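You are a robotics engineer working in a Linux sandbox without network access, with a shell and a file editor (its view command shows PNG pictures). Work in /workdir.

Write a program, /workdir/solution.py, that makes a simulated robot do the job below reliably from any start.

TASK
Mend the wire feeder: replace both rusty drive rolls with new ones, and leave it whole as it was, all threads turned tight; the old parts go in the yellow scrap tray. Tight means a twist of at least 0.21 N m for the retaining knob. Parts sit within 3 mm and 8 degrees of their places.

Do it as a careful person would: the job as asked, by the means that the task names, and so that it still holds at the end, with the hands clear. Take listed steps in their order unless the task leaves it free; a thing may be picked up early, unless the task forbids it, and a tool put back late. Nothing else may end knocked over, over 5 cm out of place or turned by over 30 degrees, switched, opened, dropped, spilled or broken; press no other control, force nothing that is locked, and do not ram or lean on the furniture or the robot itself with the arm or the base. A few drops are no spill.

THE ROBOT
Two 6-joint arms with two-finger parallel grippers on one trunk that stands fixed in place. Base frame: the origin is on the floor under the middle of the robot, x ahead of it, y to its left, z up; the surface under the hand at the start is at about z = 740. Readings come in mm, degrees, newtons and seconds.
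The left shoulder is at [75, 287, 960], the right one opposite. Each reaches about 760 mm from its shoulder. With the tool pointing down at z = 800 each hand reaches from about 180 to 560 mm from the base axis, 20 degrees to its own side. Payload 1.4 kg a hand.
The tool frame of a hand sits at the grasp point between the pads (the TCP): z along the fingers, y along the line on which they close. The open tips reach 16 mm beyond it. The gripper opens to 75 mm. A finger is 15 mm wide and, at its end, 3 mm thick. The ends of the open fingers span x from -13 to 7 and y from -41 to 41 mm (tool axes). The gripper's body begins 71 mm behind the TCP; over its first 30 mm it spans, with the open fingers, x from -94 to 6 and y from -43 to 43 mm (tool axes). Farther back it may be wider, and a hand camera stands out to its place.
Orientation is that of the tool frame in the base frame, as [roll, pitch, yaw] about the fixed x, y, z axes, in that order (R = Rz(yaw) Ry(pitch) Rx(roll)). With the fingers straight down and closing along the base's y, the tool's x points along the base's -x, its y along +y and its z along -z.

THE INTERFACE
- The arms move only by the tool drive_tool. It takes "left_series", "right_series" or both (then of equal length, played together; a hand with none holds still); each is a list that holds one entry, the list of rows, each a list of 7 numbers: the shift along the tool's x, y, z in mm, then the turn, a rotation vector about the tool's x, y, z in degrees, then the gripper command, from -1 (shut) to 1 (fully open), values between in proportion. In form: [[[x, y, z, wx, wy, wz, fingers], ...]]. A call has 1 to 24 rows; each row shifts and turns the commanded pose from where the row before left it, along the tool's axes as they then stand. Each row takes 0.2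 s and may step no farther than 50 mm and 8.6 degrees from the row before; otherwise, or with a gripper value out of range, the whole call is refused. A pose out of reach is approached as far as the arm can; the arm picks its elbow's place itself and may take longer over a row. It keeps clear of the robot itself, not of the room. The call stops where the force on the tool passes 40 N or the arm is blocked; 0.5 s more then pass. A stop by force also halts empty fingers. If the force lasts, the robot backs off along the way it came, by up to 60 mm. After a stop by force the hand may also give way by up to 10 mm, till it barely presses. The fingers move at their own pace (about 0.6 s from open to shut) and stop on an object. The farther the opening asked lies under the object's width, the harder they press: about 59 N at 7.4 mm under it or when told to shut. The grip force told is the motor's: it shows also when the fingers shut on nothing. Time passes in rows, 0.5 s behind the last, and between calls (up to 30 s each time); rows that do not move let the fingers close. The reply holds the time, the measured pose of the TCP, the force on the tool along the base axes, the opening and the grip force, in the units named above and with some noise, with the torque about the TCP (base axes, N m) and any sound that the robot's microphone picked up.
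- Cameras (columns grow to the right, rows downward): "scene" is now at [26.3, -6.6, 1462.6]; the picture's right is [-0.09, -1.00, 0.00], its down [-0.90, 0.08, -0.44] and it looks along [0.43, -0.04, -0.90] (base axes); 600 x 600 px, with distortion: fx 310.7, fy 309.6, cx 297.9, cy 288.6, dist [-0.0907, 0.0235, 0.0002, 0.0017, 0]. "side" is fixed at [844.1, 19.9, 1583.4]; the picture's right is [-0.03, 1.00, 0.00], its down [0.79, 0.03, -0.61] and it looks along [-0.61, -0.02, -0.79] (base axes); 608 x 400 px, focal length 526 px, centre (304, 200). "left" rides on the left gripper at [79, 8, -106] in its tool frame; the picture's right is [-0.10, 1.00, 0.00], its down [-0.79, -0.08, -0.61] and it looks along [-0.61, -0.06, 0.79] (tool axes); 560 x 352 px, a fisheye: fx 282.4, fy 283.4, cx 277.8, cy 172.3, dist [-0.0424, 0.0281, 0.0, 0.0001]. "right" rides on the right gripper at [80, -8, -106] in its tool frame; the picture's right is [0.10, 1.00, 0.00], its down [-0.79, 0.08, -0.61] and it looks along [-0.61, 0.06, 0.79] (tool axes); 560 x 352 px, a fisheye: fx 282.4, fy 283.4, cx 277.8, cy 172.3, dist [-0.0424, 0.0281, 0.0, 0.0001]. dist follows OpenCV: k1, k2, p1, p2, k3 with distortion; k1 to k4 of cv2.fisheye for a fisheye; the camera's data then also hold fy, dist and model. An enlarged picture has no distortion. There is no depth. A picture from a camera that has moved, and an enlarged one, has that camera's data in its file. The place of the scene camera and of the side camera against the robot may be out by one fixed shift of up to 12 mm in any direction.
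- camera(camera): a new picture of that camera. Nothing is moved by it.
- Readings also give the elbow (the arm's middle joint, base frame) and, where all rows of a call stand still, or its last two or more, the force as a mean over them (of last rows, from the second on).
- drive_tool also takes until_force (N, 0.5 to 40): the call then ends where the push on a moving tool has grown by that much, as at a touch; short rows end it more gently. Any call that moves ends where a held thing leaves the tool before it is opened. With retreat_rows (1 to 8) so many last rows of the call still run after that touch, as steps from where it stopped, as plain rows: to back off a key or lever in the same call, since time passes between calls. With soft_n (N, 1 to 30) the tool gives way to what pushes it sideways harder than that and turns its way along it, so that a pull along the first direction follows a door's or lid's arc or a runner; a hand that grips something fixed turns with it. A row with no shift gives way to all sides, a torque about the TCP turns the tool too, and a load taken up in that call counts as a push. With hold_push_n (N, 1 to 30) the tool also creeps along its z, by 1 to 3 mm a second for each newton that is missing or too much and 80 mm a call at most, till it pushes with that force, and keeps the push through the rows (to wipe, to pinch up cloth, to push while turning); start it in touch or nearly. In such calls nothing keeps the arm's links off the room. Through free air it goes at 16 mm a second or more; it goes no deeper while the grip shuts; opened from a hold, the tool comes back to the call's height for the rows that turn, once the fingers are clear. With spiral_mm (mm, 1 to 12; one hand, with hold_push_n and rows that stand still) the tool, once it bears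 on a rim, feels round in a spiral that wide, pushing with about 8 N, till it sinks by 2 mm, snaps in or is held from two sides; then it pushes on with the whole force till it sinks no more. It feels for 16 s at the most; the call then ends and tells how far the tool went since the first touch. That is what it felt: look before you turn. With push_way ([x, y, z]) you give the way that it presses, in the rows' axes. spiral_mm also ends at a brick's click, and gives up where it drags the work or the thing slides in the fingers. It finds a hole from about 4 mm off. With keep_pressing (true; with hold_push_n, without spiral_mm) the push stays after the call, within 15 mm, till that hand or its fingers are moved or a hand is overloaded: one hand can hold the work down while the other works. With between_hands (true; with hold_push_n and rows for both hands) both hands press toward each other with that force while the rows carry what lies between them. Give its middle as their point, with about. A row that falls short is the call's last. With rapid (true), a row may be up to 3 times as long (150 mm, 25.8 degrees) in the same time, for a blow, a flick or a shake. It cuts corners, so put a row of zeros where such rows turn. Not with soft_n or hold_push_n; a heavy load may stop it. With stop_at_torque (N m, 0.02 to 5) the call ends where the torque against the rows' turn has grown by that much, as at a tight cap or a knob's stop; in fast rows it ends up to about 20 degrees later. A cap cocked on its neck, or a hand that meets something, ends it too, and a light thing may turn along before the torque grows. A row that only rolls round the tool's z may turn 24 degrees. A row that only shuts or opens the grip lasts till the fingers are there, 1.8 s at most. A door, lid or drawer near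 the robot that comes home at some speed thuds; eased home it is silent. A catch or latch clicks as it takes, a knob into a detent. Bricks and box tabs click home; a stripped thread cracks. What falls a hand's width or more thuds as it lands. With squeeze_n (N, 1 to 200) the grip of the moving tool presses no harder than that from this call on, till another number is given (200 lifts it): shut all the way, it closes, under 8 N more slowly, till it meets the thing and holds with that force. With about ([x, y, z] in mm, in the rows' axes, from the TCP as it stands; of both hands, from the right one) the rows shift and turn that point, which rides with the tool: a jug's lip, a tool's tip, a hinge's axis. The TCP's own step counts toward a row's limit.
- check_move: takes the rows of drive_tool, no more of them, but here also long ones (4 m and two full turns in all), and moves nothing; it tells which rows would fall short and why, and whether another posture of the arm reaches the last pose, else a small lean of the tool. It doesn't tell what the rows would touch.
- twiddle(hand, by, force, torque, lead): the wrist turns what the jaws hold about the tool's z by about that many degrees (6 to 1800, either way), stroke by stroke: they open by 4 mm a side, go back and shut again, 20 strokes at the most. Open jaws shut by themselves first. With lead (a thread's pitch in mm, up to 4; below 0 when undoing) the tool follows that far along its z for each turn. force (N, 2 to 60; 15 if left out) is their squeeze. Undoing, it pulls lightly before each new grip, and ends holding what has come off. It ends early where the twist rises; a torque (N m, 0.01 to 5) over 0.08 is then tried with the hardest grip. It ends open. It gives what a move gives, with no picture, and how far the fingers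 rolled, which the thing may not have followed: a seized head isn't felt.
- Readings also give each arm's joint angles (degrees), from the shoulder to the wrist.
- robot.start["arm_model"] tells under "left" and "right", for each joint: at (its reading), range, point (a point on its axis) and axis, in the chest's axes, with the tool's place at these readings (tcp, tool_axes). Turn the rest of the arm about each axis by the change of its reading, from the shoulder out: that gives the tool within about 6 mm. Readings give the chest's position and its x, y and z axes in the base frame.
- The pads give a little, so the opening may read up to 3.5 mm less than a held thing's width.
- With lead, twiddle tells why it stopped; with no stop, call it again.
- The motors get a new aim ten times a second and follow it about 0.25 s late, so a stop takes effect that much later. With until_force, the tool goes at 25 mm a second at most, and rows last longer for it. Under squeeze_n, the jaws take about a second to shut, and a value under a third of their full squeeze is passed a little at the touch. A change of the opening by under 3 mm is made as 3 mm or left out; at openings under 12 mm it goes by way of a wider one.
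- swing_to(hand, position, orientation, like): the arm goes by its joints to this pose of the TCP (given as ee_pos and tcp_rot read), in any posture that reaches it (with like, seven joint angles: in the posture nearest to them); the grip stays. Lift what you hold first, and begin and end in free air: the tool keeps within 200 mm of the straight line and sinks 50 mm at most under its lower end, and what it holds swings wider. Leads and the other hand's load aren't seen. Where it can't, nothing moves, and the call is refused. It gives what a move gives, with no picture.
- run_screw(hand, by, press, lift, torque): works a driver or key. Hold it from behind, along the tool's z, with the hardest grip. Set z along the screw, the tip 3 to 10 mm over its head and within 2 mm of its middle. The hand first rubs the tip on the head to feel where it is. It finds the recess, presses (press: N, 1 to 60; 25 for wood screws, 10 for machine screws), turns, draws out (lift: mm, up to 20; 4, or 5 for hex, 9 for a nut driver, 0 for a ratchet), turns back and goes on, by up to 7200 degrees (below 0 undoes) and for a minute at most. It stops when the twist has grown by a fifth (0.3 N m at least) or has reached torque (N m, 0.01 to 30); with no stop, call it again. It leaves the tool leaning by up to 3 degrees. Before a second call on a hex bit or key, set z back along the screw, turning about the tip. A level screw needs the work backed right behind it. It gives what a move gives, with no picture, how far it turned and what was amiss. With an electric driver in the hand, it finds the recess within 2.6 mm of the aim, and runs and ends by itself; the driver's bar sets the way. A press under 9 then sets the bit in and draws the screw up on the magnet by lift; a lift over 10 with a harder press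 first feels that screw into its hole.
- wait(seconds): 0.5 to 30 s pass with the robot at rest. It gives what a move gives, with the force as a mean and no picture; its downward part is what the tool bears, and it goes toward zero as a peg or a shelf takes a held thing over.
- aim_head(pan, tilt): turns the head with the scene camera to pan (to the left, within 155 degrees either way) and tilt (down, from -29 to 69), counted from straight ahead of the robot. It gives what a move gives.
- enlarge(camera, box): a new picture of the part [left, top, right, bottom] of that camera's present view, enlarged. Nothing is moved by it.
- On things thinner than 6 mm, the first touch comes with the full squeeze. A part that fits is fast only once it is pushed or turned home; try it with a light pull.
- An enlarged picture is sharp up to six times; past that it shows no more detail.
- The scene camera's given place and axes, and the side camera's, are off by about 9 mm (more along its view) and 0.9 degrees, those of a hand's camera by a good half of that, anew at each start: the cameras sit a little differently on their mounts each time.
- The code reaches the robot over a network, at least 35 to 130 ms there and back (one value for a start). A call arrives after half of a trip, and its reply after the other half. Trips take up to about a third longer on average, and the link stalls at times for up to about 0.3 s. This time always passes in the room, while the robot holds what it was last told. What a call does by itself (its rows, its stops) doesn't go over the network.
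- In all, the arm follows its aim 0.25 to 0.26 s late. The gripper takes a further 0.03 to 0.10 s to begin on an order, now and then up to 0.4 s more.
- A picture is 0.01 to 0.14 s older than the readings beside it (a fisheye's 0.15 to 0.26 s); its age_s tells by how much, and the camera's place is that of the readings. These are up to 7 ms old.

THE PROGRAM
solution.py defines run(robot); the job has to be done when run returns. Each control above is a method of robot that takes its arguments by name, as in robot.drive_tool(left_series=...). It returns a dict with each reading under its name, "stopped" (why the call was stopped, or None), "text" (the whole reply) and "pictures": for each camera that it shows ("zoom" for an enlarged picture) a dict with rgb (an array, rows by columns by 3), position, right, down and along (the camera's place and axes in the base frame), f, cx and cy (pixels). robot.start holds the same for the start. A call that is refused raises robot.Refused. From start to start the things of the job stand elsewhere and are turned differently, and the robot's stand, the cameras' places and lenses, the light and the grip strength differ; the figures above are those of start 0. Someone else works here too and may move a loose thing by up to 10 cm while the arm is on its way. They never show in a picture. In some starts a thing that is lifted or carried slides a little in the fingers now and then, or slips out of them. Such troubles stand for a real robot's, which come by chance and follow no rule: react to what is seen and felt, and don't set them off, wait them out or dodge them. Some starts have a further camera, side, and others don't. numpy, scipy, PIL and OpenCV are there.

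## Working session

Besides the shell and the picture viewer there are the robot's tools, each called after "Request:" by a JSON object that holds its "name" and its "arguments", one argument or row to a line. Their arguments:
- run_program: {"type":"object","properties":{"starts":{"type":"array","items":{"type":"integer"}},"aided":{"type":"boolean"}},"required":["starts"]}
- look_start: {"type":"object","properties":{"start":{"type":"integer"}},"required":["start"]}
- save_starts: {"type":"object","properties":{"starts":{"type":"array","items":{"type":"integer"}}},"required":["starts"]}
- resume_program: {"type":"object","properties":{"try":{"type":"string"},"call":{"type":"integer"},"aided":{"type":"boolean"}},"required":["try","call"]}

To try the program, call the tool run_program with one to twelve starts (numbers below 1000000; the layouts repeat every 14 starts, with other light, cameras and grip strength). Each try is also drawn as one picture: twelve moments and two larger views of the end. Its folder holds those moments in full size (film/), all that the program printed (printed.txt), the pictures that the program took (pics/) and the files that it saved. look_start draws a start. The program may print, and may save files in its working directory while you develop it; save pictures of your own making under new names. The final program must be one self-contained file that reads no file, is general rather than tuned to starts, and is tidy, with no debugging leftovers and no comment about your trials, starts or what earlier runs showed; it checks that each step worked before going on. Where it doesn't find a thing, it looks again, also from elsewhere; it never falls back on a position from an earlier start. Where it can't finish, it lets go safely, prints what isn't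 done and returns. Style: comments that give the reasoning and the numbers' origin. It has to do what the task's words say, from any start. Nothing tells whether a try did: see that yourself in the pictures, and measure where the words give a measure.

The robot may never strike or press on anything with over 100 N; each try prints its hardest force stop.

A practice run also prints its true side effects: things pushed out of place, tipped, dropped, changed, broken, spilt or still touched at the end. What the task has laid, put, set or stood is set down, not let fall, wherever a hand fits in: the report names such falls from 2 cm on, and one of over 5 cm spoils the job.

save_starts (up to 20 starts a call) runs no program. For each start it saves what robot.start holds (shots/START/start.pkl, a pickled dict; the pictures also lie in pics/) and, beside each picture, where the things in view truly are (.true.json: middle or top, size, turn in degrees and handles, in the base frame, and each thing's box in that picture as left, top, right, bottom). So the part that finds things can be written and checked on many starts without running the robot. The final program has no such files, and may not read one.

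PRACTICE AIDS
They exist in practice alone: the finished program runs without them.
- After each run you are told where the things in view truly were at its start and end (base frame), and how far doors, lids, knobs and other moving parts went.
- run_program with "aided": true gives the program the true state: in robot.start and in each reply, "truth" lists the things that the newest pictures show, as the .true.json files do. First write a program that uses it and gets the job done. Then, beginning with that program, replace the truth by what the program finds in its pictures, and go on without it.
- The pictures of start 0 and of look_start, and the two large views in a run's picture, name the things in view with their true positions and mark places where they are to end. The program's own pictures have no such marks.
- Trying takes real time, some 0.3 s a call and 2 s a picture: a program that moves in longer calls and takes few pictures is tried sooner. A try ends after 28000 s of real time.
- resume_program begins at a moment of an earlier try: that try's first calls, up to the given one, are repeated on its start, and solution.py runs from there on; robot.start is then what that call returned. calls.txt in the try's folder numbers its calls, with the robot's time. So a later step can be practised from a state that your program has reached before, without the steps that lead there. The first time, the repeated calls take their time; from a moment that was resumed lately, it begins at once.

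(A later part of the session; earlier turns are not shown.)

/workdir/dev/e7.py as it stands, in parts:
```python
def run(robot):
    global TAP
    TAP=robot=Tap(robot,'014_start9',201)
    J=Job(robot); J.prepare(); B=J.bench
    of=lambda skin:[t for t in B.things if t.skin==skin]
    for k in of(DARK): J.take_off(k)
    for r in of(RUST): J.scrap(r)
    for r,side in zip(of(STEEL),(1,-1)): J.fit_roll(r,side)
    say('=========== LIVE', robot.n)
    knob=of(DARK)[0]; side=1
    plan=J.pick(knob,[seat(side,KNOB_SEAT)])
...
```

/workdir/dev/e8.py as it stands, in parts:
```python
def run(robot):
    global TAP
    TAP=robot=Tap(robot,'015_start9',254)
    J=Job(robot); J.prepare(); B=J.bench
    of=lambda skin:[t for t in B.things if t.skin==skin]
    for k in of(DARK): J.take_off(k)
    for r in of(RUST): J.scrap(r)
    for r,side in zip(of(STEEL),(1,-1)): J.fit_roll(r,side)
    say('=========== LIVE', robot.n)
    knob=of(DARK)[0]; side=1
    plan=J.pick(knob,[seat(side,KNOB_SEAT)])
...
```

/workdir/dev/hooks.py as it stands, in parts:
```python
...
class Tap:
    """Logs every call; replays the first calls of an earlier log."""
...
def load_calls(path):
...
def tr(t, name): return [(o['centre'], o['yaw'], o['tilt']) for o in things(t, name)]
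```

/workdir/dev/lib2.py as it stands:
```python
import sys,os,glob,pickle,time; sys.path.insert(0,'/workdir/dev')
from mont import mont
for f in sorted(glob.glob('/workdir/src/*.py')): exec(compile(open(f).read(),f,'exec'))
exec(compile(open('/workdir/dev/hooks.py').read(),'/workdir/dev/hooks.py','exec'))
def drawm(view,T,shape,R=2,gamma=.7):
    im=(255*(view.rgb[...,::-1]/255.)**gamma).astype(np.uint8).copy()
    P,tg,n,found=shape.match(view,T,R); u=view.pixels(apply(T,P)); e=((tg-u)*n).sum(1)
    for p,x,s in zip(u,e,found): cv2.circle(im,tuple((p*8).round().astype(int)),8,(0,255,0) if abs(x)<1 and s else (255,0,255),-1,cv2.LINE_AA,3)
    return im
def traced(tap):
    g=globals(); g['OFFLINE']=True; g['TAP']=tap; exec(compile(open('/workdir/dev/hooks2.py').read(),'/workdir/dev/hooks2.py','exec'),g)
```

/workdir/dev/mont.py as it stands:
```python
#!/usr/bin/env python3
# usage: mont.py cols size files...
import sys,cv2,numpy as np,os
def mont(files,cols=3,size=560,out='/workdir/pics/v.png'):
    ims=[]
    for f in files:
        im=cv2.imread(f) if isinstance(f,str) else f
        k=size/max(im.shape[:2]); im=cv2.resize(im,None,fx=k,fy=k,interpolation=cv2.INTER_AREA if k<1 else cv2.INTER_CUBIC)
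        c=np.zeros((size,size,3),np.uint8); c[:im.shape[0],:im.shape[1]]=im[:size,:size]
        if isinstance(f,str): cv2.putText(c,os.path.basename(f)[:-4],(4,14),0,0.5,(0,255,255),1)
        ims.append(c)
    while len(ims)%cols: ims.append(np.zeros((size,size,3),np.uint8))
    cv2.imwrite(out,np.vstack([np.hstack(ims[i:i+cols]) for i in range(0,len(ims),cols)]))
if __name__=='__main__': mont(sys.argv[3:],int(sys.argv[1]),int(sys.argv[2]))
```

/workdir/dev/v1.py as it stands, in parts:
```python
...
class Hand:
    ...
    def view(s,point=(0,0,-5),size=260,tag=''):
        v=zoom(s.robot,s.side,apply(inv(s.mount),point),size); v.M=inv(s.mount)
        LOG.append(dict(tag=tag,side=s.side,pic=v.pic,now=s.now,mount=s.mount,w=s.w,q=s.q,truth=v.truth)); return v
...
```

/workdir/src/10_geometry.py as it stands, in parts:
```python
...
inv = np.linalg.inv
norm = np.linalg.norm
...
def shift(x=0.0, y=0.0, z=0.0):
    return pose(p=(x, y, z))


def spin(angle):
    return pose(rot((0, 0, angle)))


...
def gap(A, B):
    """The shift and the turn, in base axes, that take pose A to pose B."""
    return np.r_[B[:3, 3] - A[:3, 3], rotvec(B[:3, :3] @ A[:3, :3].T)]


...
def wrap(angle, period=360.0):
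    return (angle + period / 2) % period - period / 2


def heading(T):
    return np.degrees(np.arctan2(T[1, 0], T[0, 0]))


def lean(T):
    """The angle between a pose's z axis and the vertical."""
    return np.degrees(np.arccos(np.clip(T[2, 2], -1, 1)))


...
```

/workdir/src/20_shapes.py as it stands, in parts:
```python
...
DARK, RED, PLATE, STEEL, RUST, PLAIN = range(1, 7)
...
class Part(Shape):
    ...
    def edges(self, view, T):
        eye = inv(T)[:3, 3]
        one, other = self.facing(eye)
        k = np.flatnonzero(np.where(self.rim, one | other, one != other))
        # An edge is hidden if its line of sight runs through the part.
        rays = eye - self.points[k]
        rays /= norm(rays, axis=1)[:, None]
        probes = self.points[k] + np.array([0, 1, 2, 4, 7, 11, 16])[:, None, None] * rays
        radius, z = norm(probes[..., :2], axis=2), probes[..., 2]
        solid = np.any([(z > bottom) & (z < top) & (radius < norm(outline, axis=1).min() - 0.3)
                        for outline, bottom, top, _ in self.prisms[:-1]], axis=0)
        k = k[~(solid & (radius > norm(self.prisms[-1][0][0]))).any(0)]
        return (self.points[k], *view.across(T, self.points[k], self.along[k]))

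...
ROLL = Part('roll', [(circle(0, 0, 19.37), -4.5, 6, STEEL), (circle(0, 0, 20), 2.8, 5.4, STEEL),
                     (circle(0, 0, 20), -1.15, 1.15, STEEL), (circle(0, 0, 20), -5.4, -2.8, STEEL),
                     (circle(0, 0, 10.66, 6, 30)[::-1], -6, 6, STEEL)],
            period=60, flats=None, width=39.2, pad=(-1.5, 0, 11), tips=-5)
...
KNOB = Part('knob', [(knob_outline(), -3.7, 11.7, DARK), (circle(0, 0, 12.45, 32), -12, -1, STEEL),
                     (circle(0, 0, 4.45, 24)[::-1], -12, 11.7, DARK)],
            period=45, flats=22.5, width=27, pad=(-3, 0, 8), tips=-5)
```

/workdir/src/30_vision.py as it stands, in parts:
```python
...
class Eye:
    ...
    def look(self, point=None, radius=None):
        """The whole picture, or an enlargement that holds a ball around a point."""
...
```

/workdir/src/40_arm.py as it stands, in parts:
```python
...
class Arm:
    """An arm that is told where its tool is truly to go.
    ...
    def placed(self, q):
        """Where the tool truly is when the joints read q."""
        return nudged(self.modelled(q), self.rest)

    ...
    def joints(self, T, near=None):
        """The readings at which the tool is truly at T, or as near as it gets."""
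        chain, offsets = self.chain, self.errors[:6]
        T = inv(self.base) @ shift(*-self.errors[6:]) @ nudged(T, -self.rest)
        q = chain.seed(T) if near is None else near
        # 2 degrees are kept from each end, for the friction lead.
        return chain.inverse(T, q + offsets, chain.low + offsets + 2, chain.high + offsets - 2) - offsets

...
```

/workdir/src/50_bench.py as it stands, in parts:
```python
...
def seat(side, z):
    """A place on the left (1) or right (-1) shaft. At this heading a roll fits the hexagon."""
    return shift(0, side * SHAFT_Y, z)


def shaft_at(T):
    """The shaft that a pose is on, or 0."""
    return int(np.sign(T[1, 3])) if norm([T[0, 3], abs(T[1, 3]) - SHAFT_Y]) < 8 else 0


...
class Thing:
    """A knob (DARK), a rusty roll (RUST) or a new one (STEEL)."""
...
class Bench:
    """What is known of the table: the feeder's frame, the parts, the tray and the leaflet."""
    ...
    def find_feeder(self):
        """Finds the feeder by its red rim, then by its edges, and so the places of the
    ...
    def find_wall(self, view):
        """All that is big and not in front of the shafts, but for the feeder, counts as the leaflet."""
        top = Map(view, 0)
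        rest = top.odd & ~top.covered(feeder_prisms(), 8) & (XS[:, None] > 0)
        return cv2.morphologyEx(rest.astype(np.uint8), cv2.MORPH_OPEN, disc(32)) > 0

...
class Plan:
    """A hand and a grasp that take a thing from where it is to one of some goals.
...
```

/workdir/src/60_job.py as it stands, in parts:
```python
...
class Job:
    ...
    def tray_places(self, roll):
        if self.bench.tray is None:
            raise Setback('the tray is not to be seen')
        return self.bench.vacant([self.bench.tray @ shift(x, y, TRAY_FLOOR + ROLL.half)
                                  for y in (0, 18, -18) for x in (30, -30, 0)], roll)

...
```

```bash
cd /workdir/dev; cat > t20.py <<'EOF'
from lib2 import *
import json
FE=[(395,0),(445,0),(495,0),(445,50),(495,100),(395,50),(445,100),(345,-50),(345,0),(345,100),(395,100),(445,-100),(445,0),(445,-100)]
def ts(T): return f'{wrap(heading(T@spin(90))-90):.0f}'
BEND=float(sys.argv[1])
def reaches(s,T,slack=.5):
    q=s.joints(T); return abs(gap(s.placed(q),T)).max()<slack and (slack>1 or q[2]-13.8>BEND)
Arm.reaches=reaches
for s in range(14):
    class R0: start=pickle.load(open(f'../shots/{s}/start.pkl','rb'))
    t=[o for f in glob.glob(f'../shots/{s}/pics/*.true.json') for o in json.load(open(f))['things']]; t=list({(o['name'],str(o.get('centre'))):o for o in t}.values())
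    J=Job(R0); B=J.bench; B.base=W=shift(-FE[s][0],-FE[s][1],-740)
    for h in J.hands: h.base=W
    o=tr(t,'yellow scrap tray')[0]; B.tray=W@shift(*o[0][:2],740)@spin(o[1])
    if s<12:
        fn=f'/tmp/wall{s}.npy'
        if not os.path.exists(fn):
          C=load_calls(f'012_start{s+28}'); i=[k for k,c in enumerate(C) if c[0]=='camera'][0]
          class R1:
            start=C[0][2]; aim_head=lambda **k:0; camera=lambda **k:C[i][2]; enlarge=lambda **k:C[i+1][2]
          B1=Bench(R1); B1.find_feeder(); v=B1.head.look(); np.save(fn,B1.find_wall(v))
        B.wall=np.load(fn)
    B.things+=[Thing(STEEL,W@shift(*o[0])@spin(o[1])) for o in tr(t,'drive roll')]
    of=lambda skin:[t for t in B.things if t.skin==skin]; out=[]; t0=time.time()
    def do(th,goals):
        try:
            p=Plan(B,J.hands,th,goals); b=[p.hand.joints(T@p.grasp)[2]-13.8 for T in (p.start,p.goal)]
            out.append(f'{p.hand.side[0]} t{180-lean(p.grasp):.0f} b{b[0]:.0f}>{b[1]:.0f}'+(' m2' if p.room.margin<4 else '')+(' s45' if p.sweep<90 else '')); th.pose=p.goal
        except Setback: out.append('FAIL'); th.pose=goals[0]
    for k in of(DARK): do(k,[shift(-33,shaft_at(k.pose)*72,70)])
    for r in of(RUST): do(r,J.tray_places(r))
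    for r,g in zip(of(STEEL),(1,-1)): do(r,[seat(g,77)])
    for r,g in zip(of(DARK),(1,-1)): do(r,[seat(g,95)])
    print(s,' | '.join(out),round(time.time()-t0,1),'tray',o[0][:2],flush=True)
EOF
(python3 t20.py 0 > /tmp/b0.txt; cat /tmp/b0.txt; python3 t20.py 35 > /tmp/b35.txt & python3 t20.py 45 > /tmp/b45.txt; wait; echo; cat /tmp/b35.txt; echo; cat /tmp/b45.txt)
```

```text
0 l t10 b69>88 | r t10 b69>88 | r t10 b51>105 | r t10 b70>113 | l t10 b122>71 | r t10 b94>70 | l t10 b88>69 | r t10 b88>69 0.2 tray [374.0, -261.0]
1 l t10 b52>75 | r t10 b52>75 | r t10 b28>66 | r t10 b54>67 | l t10 b119>54 | l t10 b64>28 | l t10 b75>52 | r t10 b75>52 0.2 tray [510.0, -286.0]
2 l t10 b25>58 | r t10 b24>58 | r t20 b24>103 | r t10 b28>83 | l t30 b65>73 m2 | l t20 b117>25 | l t10 b58>25 | r t10 b58>24 3.1 tray [446.0, -227.0]
3 l t10 b64>83 | r t10 b34>63 | r t20 b32>122 | r t10 b37>113 | l t10 b86>65 | r t10 b76>37 | l t10 b83>64 | r t10 b63>34 2.7 tray [364.0, -262.0]
4 l t10 b53>74 | l t10 b37>46 | l t25 b81>24 | r t20 b9>91 | l t10 b59>55 | l t10 b45>40 | l t10 b74>53 | l t10 b46>37 5.6 tray [476.0, -163.0]
5 l t10 b79>96 | r t10 b55>78 | r t10 b28>124 | r t10 b57>112 | l t10 b69>81 | l t10 b125>66 | l t10 b96>79 | r t10 b78>55 0.1 tray [329.0, -214.0]
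6 l t10 b72>89 | l t10 b60>64 | l t10 b74>5 | r t15 b28>107 | l t10 b98>74 | l t10 b39>61 | l t10 b89>72 | l t10 b64>60 1.2 tray [397.0, -158.0]
7 l t10 b70>89 | r t10 b92>108 | r t10 b79>126 | r t10 b93>134 | l t10 b125>71 | l t10 b139>48 | l t10 b89>70 | r t10 b108>92 0.1 tray [292.0, -318.0]
8 l t10 b82>99 | r t10 b82>99 | r t10 b66>120 | r t10 b84>123 | l t10 b90>84 | l t10 b122>66 | l t10 b99>82 | r t10 b99>82 0.1 tray [327.0, -331.0]
9 l t10 b99>114 | l t10 b88>90 | r t10 b17>133 | r t10 b56>126 | l t10 b106>101 | l t10 b136>90 | l t10 b114>99 | l t10 b90>88 0.2 tray [246.0, -158.0]
10 l t10 b87>103 | l t10 b76>79 | l t10 b88>4 | r t10 b38>115 | l t10 b88>88 | l t10 b133>77 | l t10 b103>87 | l t10 b79>76 0.8 tray [338.0, -197.0]
11 r t10 b60>65 | r t10 b72>89 | r t10 b61>88 | r t10 b74>89 | l t15 b88>28 | r t15 b28>81 | r t10 b65>60 | r t10 b89>72 0.5 tray [426.0, -428.0]
12 l t10 b52>75 | r t10 b52>75 | r t10 b27>92 | r t10 b54>100 | l t10 b110>54 | l t10 b64>27 | l t10 b75>52 | r t10 b75>52 0.1 tray [424.0, -306.0]
13 r t10 b60>64 | r t10 b72>89 | r t10 b61>79 | r t10 b74>94 | l t15 b78>28 | r t10 b73>74 | r t10 b64>60 | r t10 b89>72 0.3 tray [434.0, -425.0]

0 l t10 b69>88 | r t10 b69>88 | r t10 b51>105 | r t10 b70>113 | l t10 b122>71 | r t10 b94>70 | l t10 b88>69 | r t10 b88>69 0.1 tray [374.0, -261.0]
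1 l t10 b52>75 | r t10 b52>75 | r t15 b41>74 | r t10 b54>67 | l t10 b119>54 | l t15 b73>40 | l t10 b75>52 | r t10 b75>52 1.1 tray [510.0, -286.0]
2 l t20 b53>75 s45 | r t20 b53>75 s45 | r t25 b39>109 | r t15 b43>90 | l t30 b65>73 m2 | l t25 b122>39 | l t20 b75>53 s45 | r t20 b75>53 s45 4.3 tray [446.0, -227.0]
3 l t10 b64>83 | l t10 b46>50 | r t25 b45>127 | r t10 b37>113 | l t10 b86>65 | r t10 b76>37 | l t10 b83>64 | l t10 b50>46 4.2 tray [364.0, -262.0]
4 l t10 b53>74 | l t10 b37>46 | l t30 b88>41 | r t30 b48>101 | l t10 b59>55 | l t10 b45>40 | l t10 b74>53 | l t10 b46>37 7.3 tray [476.0, -163.0]
5 l t10 b79>96 | r t10 b55>78 | r t15 b42>129 | r t10 b57>112 | l t10 b69>81 | l t10 b125>66 | l t10 b96>79 | r t10 b78>55 1.0 tray [329.0, -214.0]
6 l t10 b72>89 | l t10 b60>64 | l t20 b88>40 | r t20 b43>113 | l t10 b98>74 | l t10 b39>61 | l t10 b89>72 | l t10 b64>60 3.6 tray [397.0, -158.0]
7 l t10 b70>89 | r t10 b92>108 | r t10 b79>126 | r t10 b93>134 | l t10 b125>71 | l t10 b139>48 | l t10 b89>70 | r t10 b108>92 0.2 tray [292.0, -318.0]
8 l t10 b82>99 | r t10 b82>99 | r t10 b66>120 | r t10 b84>123 | l t10 b90>84 | l t10 b122>66 | l t10 b99>82 | r t10 b99>82 0.1 tray [327.0, -331.0]
9 l t10 b99>114 | l t10 b88>90 | l t10 b101>60 | r t10 b56>133 | l t10 b106>101 | l t10 b136>90 | l t10 b114>99 | l t10 b90>88 0.2 tray [246.0, -158.0]
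10 l t10 b87>103 | l t10 b76>79 | l t20 b101>44 | r t10 b38>115 | l t10 b88>88 | l t10 b133>77 | l t10 b103>87 | l t10 b79>76 2.6 tray [338.0, -197.0]
11 r t10 b60>65 | r t10 b72>89 | r t10 b61>88 | r t10 b74>89 | l t20 b95>44 | r t20 b44>87 | r t10 b65>60 | r t10 b89>72 1.0 tray [426.0, -428.0]
12 l t10 b52>75 | r t10 b52>75 | r t15 b40>98 | r t10 b54>100 | l t10 b110>54 | l t20 b70>47 | l t10 b75>52 | r t10 b75>52 1.0 tray [424.0, -306.0]
13 r t10 b60>64 | r t10 b72>89 | r t10 b61>79 | r t10 b74>94 | l t20 b85>43 | r t10 b73>74 | r t10 b64>60 | r t10 b89>72 0.5 tray [434.0, -425.0]

0 l t10 b69>88 | r t10 b69>88 | r t10 b51>105 | r t10 b70>113 | l t10 b122>71 | r t10 b94>70 | l t10 b88>69 | r t10 b88>69 0.1 tray [374.0, -261.0]
1 l t10 b52>75 | r t10 b52>75 | r t20 b51>82 | r t10 b54>67 | l t10 b119>54 | l t20 b81>50 | l t10 b75>52 | r t10 b75>52 2.5 tray [510.0, -286.0]
2 l t25 b63>83 s45 | r t25 b63>83 s45 | r t30 b49>115 | r t20 b55>97 | l t30 b65>73 m2 | l t30 b128>49 | l t25 b83>63 s45 | r t25 b83>63 s45 4.8 tray [446.0, -227.0]
3 l t10 b64>83 | l t10 b46>50 s45 | r t30 b55>133 | r t15 b50>119 | l t10 b86>65 | l t15 b90>57 | l t10 b83>64 | l t10 b50>46 s45 5.6 tray [364.0, -262.0]
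4 l t10 b53>74 | l t20 b60>66 s45 | FAIL | r t30 b46>96 | l t10 b59>55 | l t15 b55>51 | l t10 b74>53 | l t20 b57>60 s45 25.0 tray [476.0, -163.0]
5 l t10 b79>96 | r t10 b55>78 | r t20 b53>134 | r t10 b57>112 | l t10 b69>81 | l t10 b125>66 | l t10 b96>79 | r t10 b78>55 2.5 tray [329.0, -214.0]
6 l t10 b72>89 | l t10 b60>64 | l t20 b88>48 | r t25 b56>118 | l t10 b98>74 | l t15 b51>67 | l t10 b89>72 | l t10 b64>60 4.8 tray [397.0, -158.0]
7 l t10 b70>89 | r t10 b92>108 | r t10 b79>126 | r t10 b93>134 | l t10 b125>71 | l t10 b139>48 | l t10 b89>70 | r t10 b108>92 0.2 tray [292.0, -318.0]
8 l t10 b82>99 | r t10 b82>99 | r t10 b66>120 | r t10 b84>123 | l t10 b90>84 | l t10 b122>66 | l t10 b99>82 | r t10 b99>82 0.1 tray [327.0, -331.0]
9 l t10 b99>114 | l t10 b88>90 | l t10 b101>60 | r t10 b56>133 | l t10 b106>101 | l t10 b136>90 | l t10 b114>99 | l t10 b90>88 0.2 tray [246.0, -158.0]
10 l t10 b87>103 | l t10 b76>79 | l t20 b101>47 | r t15 b50>121 | l t10 b88>88 | l t10 b133>77 | l t10 b103>87 | l t10 b79>76 3.1 tray [338.0, -197.0]
11 r t10 b60>65 | r t10 b72>89 | r t10 b61>88 | r t10 b74>89 | l t25 b101>55 | r t25 b56>94 | r t10 b65>60 | r t10 b89>72 1.5 tray [426.0, -428.0]
12 l t10 b52>75 | r t10 b52>75 | r t20 b50>105 | r t10 b54>100 | l t10 b110>54 | l t20 b70>47 | l t10 b75>52 | r t10 b75>52 2.3 tray [424.0, -306.0]
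13 r t10 b60>64 | r t10 b72>89 | r t10 b61>79 | r t10 b74>94 | l t25 b92>55 | r t10 b73>74 | r t10 b64>60 | r t10 b89>72 0.8 tray [434.0, -425.0]
```

```bash
cd /workdir/dev; cat > t21.py <<'EOF'
from lib2 import *
tap=Tap(None,'015_start9',254); traced(tap)
ims=[]
_s=search
def search(view,shape,*a,**k):
    r=_s(view,shape,*a,**k)
    if shape is KNOB: print(tap.n,round(r[1],2)); ims.append(drawm(view,inv(view.place)@r[0],shape,gamma=.55))
    return r
src=open('e7.py').read().replace("TAP=robot=Tap(robot,'014_start9',201)","")
exec(src)
try: run(tap)
except EOFError: pass
mont(ims,3,520)
EOF
python3 t21.py 2>&1 | grep -v '^\[' | tail -12; cat mont.py
```

```text
Traceback (most recent call last):
  File "/workdir/dev/t21.py", line 11, in <module>
    try: run(tap)
         ~~~^^^^^
  File "<string>", line 9, in run
NameError: name 'say' is not defined
#!/usr/bin/env python3
# usage: mont.py cols size files...
import sys,cv2,numpy as np,os
def mont(files,cols=3,size=560,out='/workdir/pics/v.png'):
    ims=[]
    for f in files:
        im=cv2.imread(f) if isinstance(f,str) else f
        k=size/max(im.shape[:2]); im=cv2.resize(im,None,fx=k,fy=k,interpolation=cv2.INTER_AREA if k<1 else cv2.INTER_CUBIC)
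        c=np.zeros((size,size,3),np.uint8); c[:im.shape[0],:im.shape[1]]=im[:size,:size]
        if isinstance(f,str): cv2.putText(c,os.path.basename(f)[:-4],(4,14),0,0.5,(0,255,255),1)
        ims.append(c)
    while len(ims)%cols: ims.append(np.zeros((size,size,3),np.uint8))
    cv2.imwrite(out,np.vstack([np.hstack(ims[i:i+cols]) for i in range(0,len(ims),cols)]))
if __name__=='__main__': mont(sys.argv[3:],int(sys.argv[1]),int(sys.argv[2]))
```

```bash
cd /workdir/dev; sed -i "1s/.*/exec(open('\/workdir\/dev\/lib2.py').read())/" t21.py; python3 t21.py 2>&1 | grep -v '^\[' | grep -v TRUTH | tail -12
```

```text
27 0.73
57 0.61
65 0.75
96 0.64
=========== LIVE 201
204 0.69
217 0.53
END 254
```

View /workdir/pics/v.png

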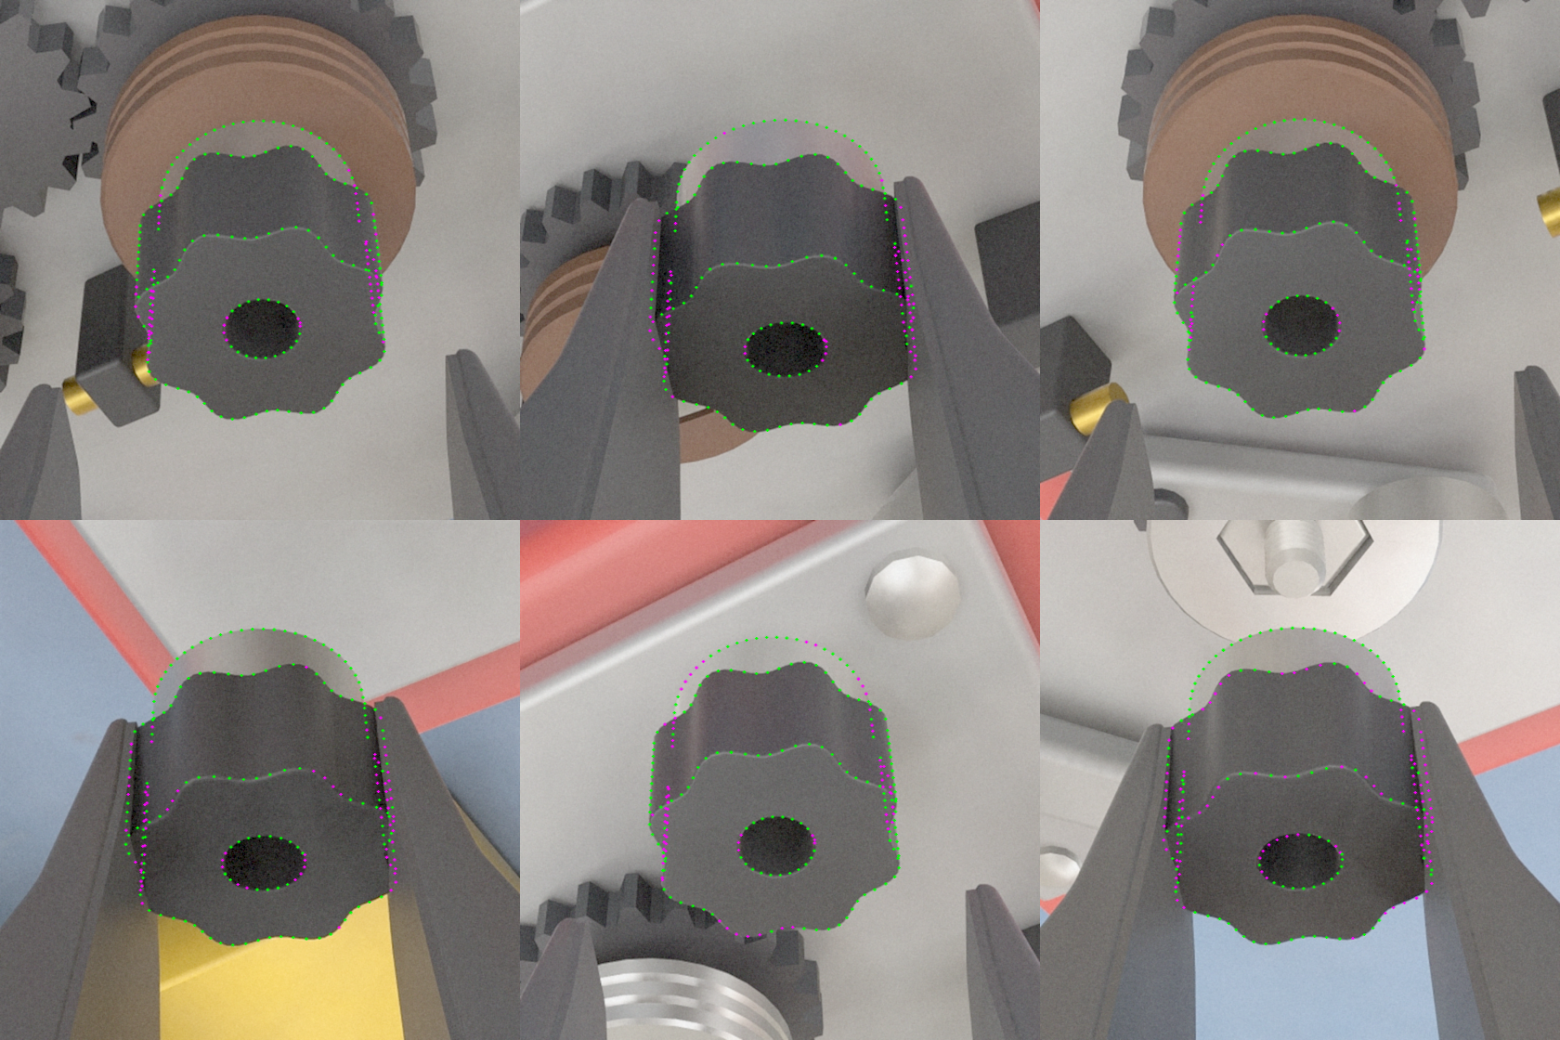

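```bash
cd /workdir; python3 - <<'EOF'
import re
p='src/20_shapes.py'; s=open(p).read()
s=s.replace("k = np.flatnonzero(np.where(self.rim, one | other, one != other))","k = np.flatnonzero(self.rim & (one | other))")
open(p,'w').write(s)
EOF
cd dev; cat > t21.py <<'EOF'
exec(open('/workdir/dev/lib2.py').read())
tap=Tap(None,'015_start9',254); traced(tap)
def say(*a): pass
ims=[]
_s=search
def search(view,shape,guesses,shifts,step,doubt,**k):
    r=_s(view,shape,guesses,shifts,step,doubt,**k)
    if isinstance(shape,Part):
        o=ROLL if shape is KNOB else KNOB
        f1=_s(view,o,guesses,shifts,step,doubt)[1]
        f2=_s(view,shape,[shift(25,25)@g for g in guesses],shifts*.3,step,doubt)[1]
        print(tap.n,shape.name,round(r[1],2),'other part',round(f1,2),'elsewhere',round(f2,2),'px/mm',round(view.lens['f']/norm((inv(view.place)@r[0])[:3,3]),1))
    return r
src=open('e7.py').read().replace("TAP=robot=Tap(robot,'014_start9',201)","")
exec(src)
try: run(tap)
except EOFError: pass
EOF
python3 t21.py 2>&1 | tail -32
```

```text
65 knob 0.9 other part 0.33 elsewhere 0.0 px/mm 8.8
96 knob 0.78 other part 0.3 elsewhere 0.0 px/mm 9.6
107 roll 0.71 other part 0.23 elsewhere 0.11 px/mm 7.3
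Traceback (most recent call last):
  File "/workdir/dev/t21.py", line 16, in <module>
    try: run(tap)
         ~~~^^^^^
  File "<string>", line 7, in run
  File "/workdir/src/60_job.py", line 147, in scrap
    plan = self.pick(roll, self.tray_places(roll))
  File "/workdir/src/60_job.py", line 79, in pick
    self.reach_round(hand, tool)
    ~~~~~~~~~~~~~~~~^^^^^^^^^^^^
  File "/workdir/src/60_job.py", line 74, in reach_round
    hand.settle(T, 1)
    ~~~~~~~~~~~^^^^^^
  File "/workdir/dev/hooks2.py", line 25, in g
    r=f(s,*a,**k); say(stamp(s),getattr(s,'side',getattr(s,'name',''))[:1],name,fmt(s,r,pre,*a),*( [str(SH)] if SH else []),*([f'({TAP.n-n0} calls)'] if TAP.n-n0>1 else [])); SH.clear(); return r
  File "/workdir/src/40_arm.py", line 224, in settle
    self.play(self.rows([before + step + 0.85 * way * self.STICTION + more], 30, 8, lead=False))
    ~~~~~~~~~^^^^^^^^^^^^^^^^^^^^^^^^^^^^^^^^^^^^^^^^^^^^^^^^^^^^^^^^^^^^^^^^^^^^^^^^^^^^^^^^^^^
  File "/workdir/dev/hooks2.py", line 42, in play
    r=_play(s,rows,opening,**o)
  File "/workdir/src/40_arm.py", line 208, in play
    self.send([(q, opening) for q in rows], **options)
    ~~~~~~~~~^^^^^^^^^^^^^^^^^^^^^^^^^^^^^^^^^^^^^^^^^
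  File "/workdir/src/40_arm.py", line 137, in send
    reply = self.robot.drive_tool(**{self.side + '_series': [rows]}, **options)
  File "/workdir/dev/hooks.py", line 23, in call
    if n0 != name: raise RuntimeError(f'replay: call {s.n + 1} was {n0}, now {name}')
                   ^^^^^^^^^^^^^^^^^^^^^^^^^^^^^^^^^^^^^^^^^^^^^^^^^^^^^^^^^^^^^^^^^^
RuntimeError: replay: call 121 was camera, now drive_tool
```

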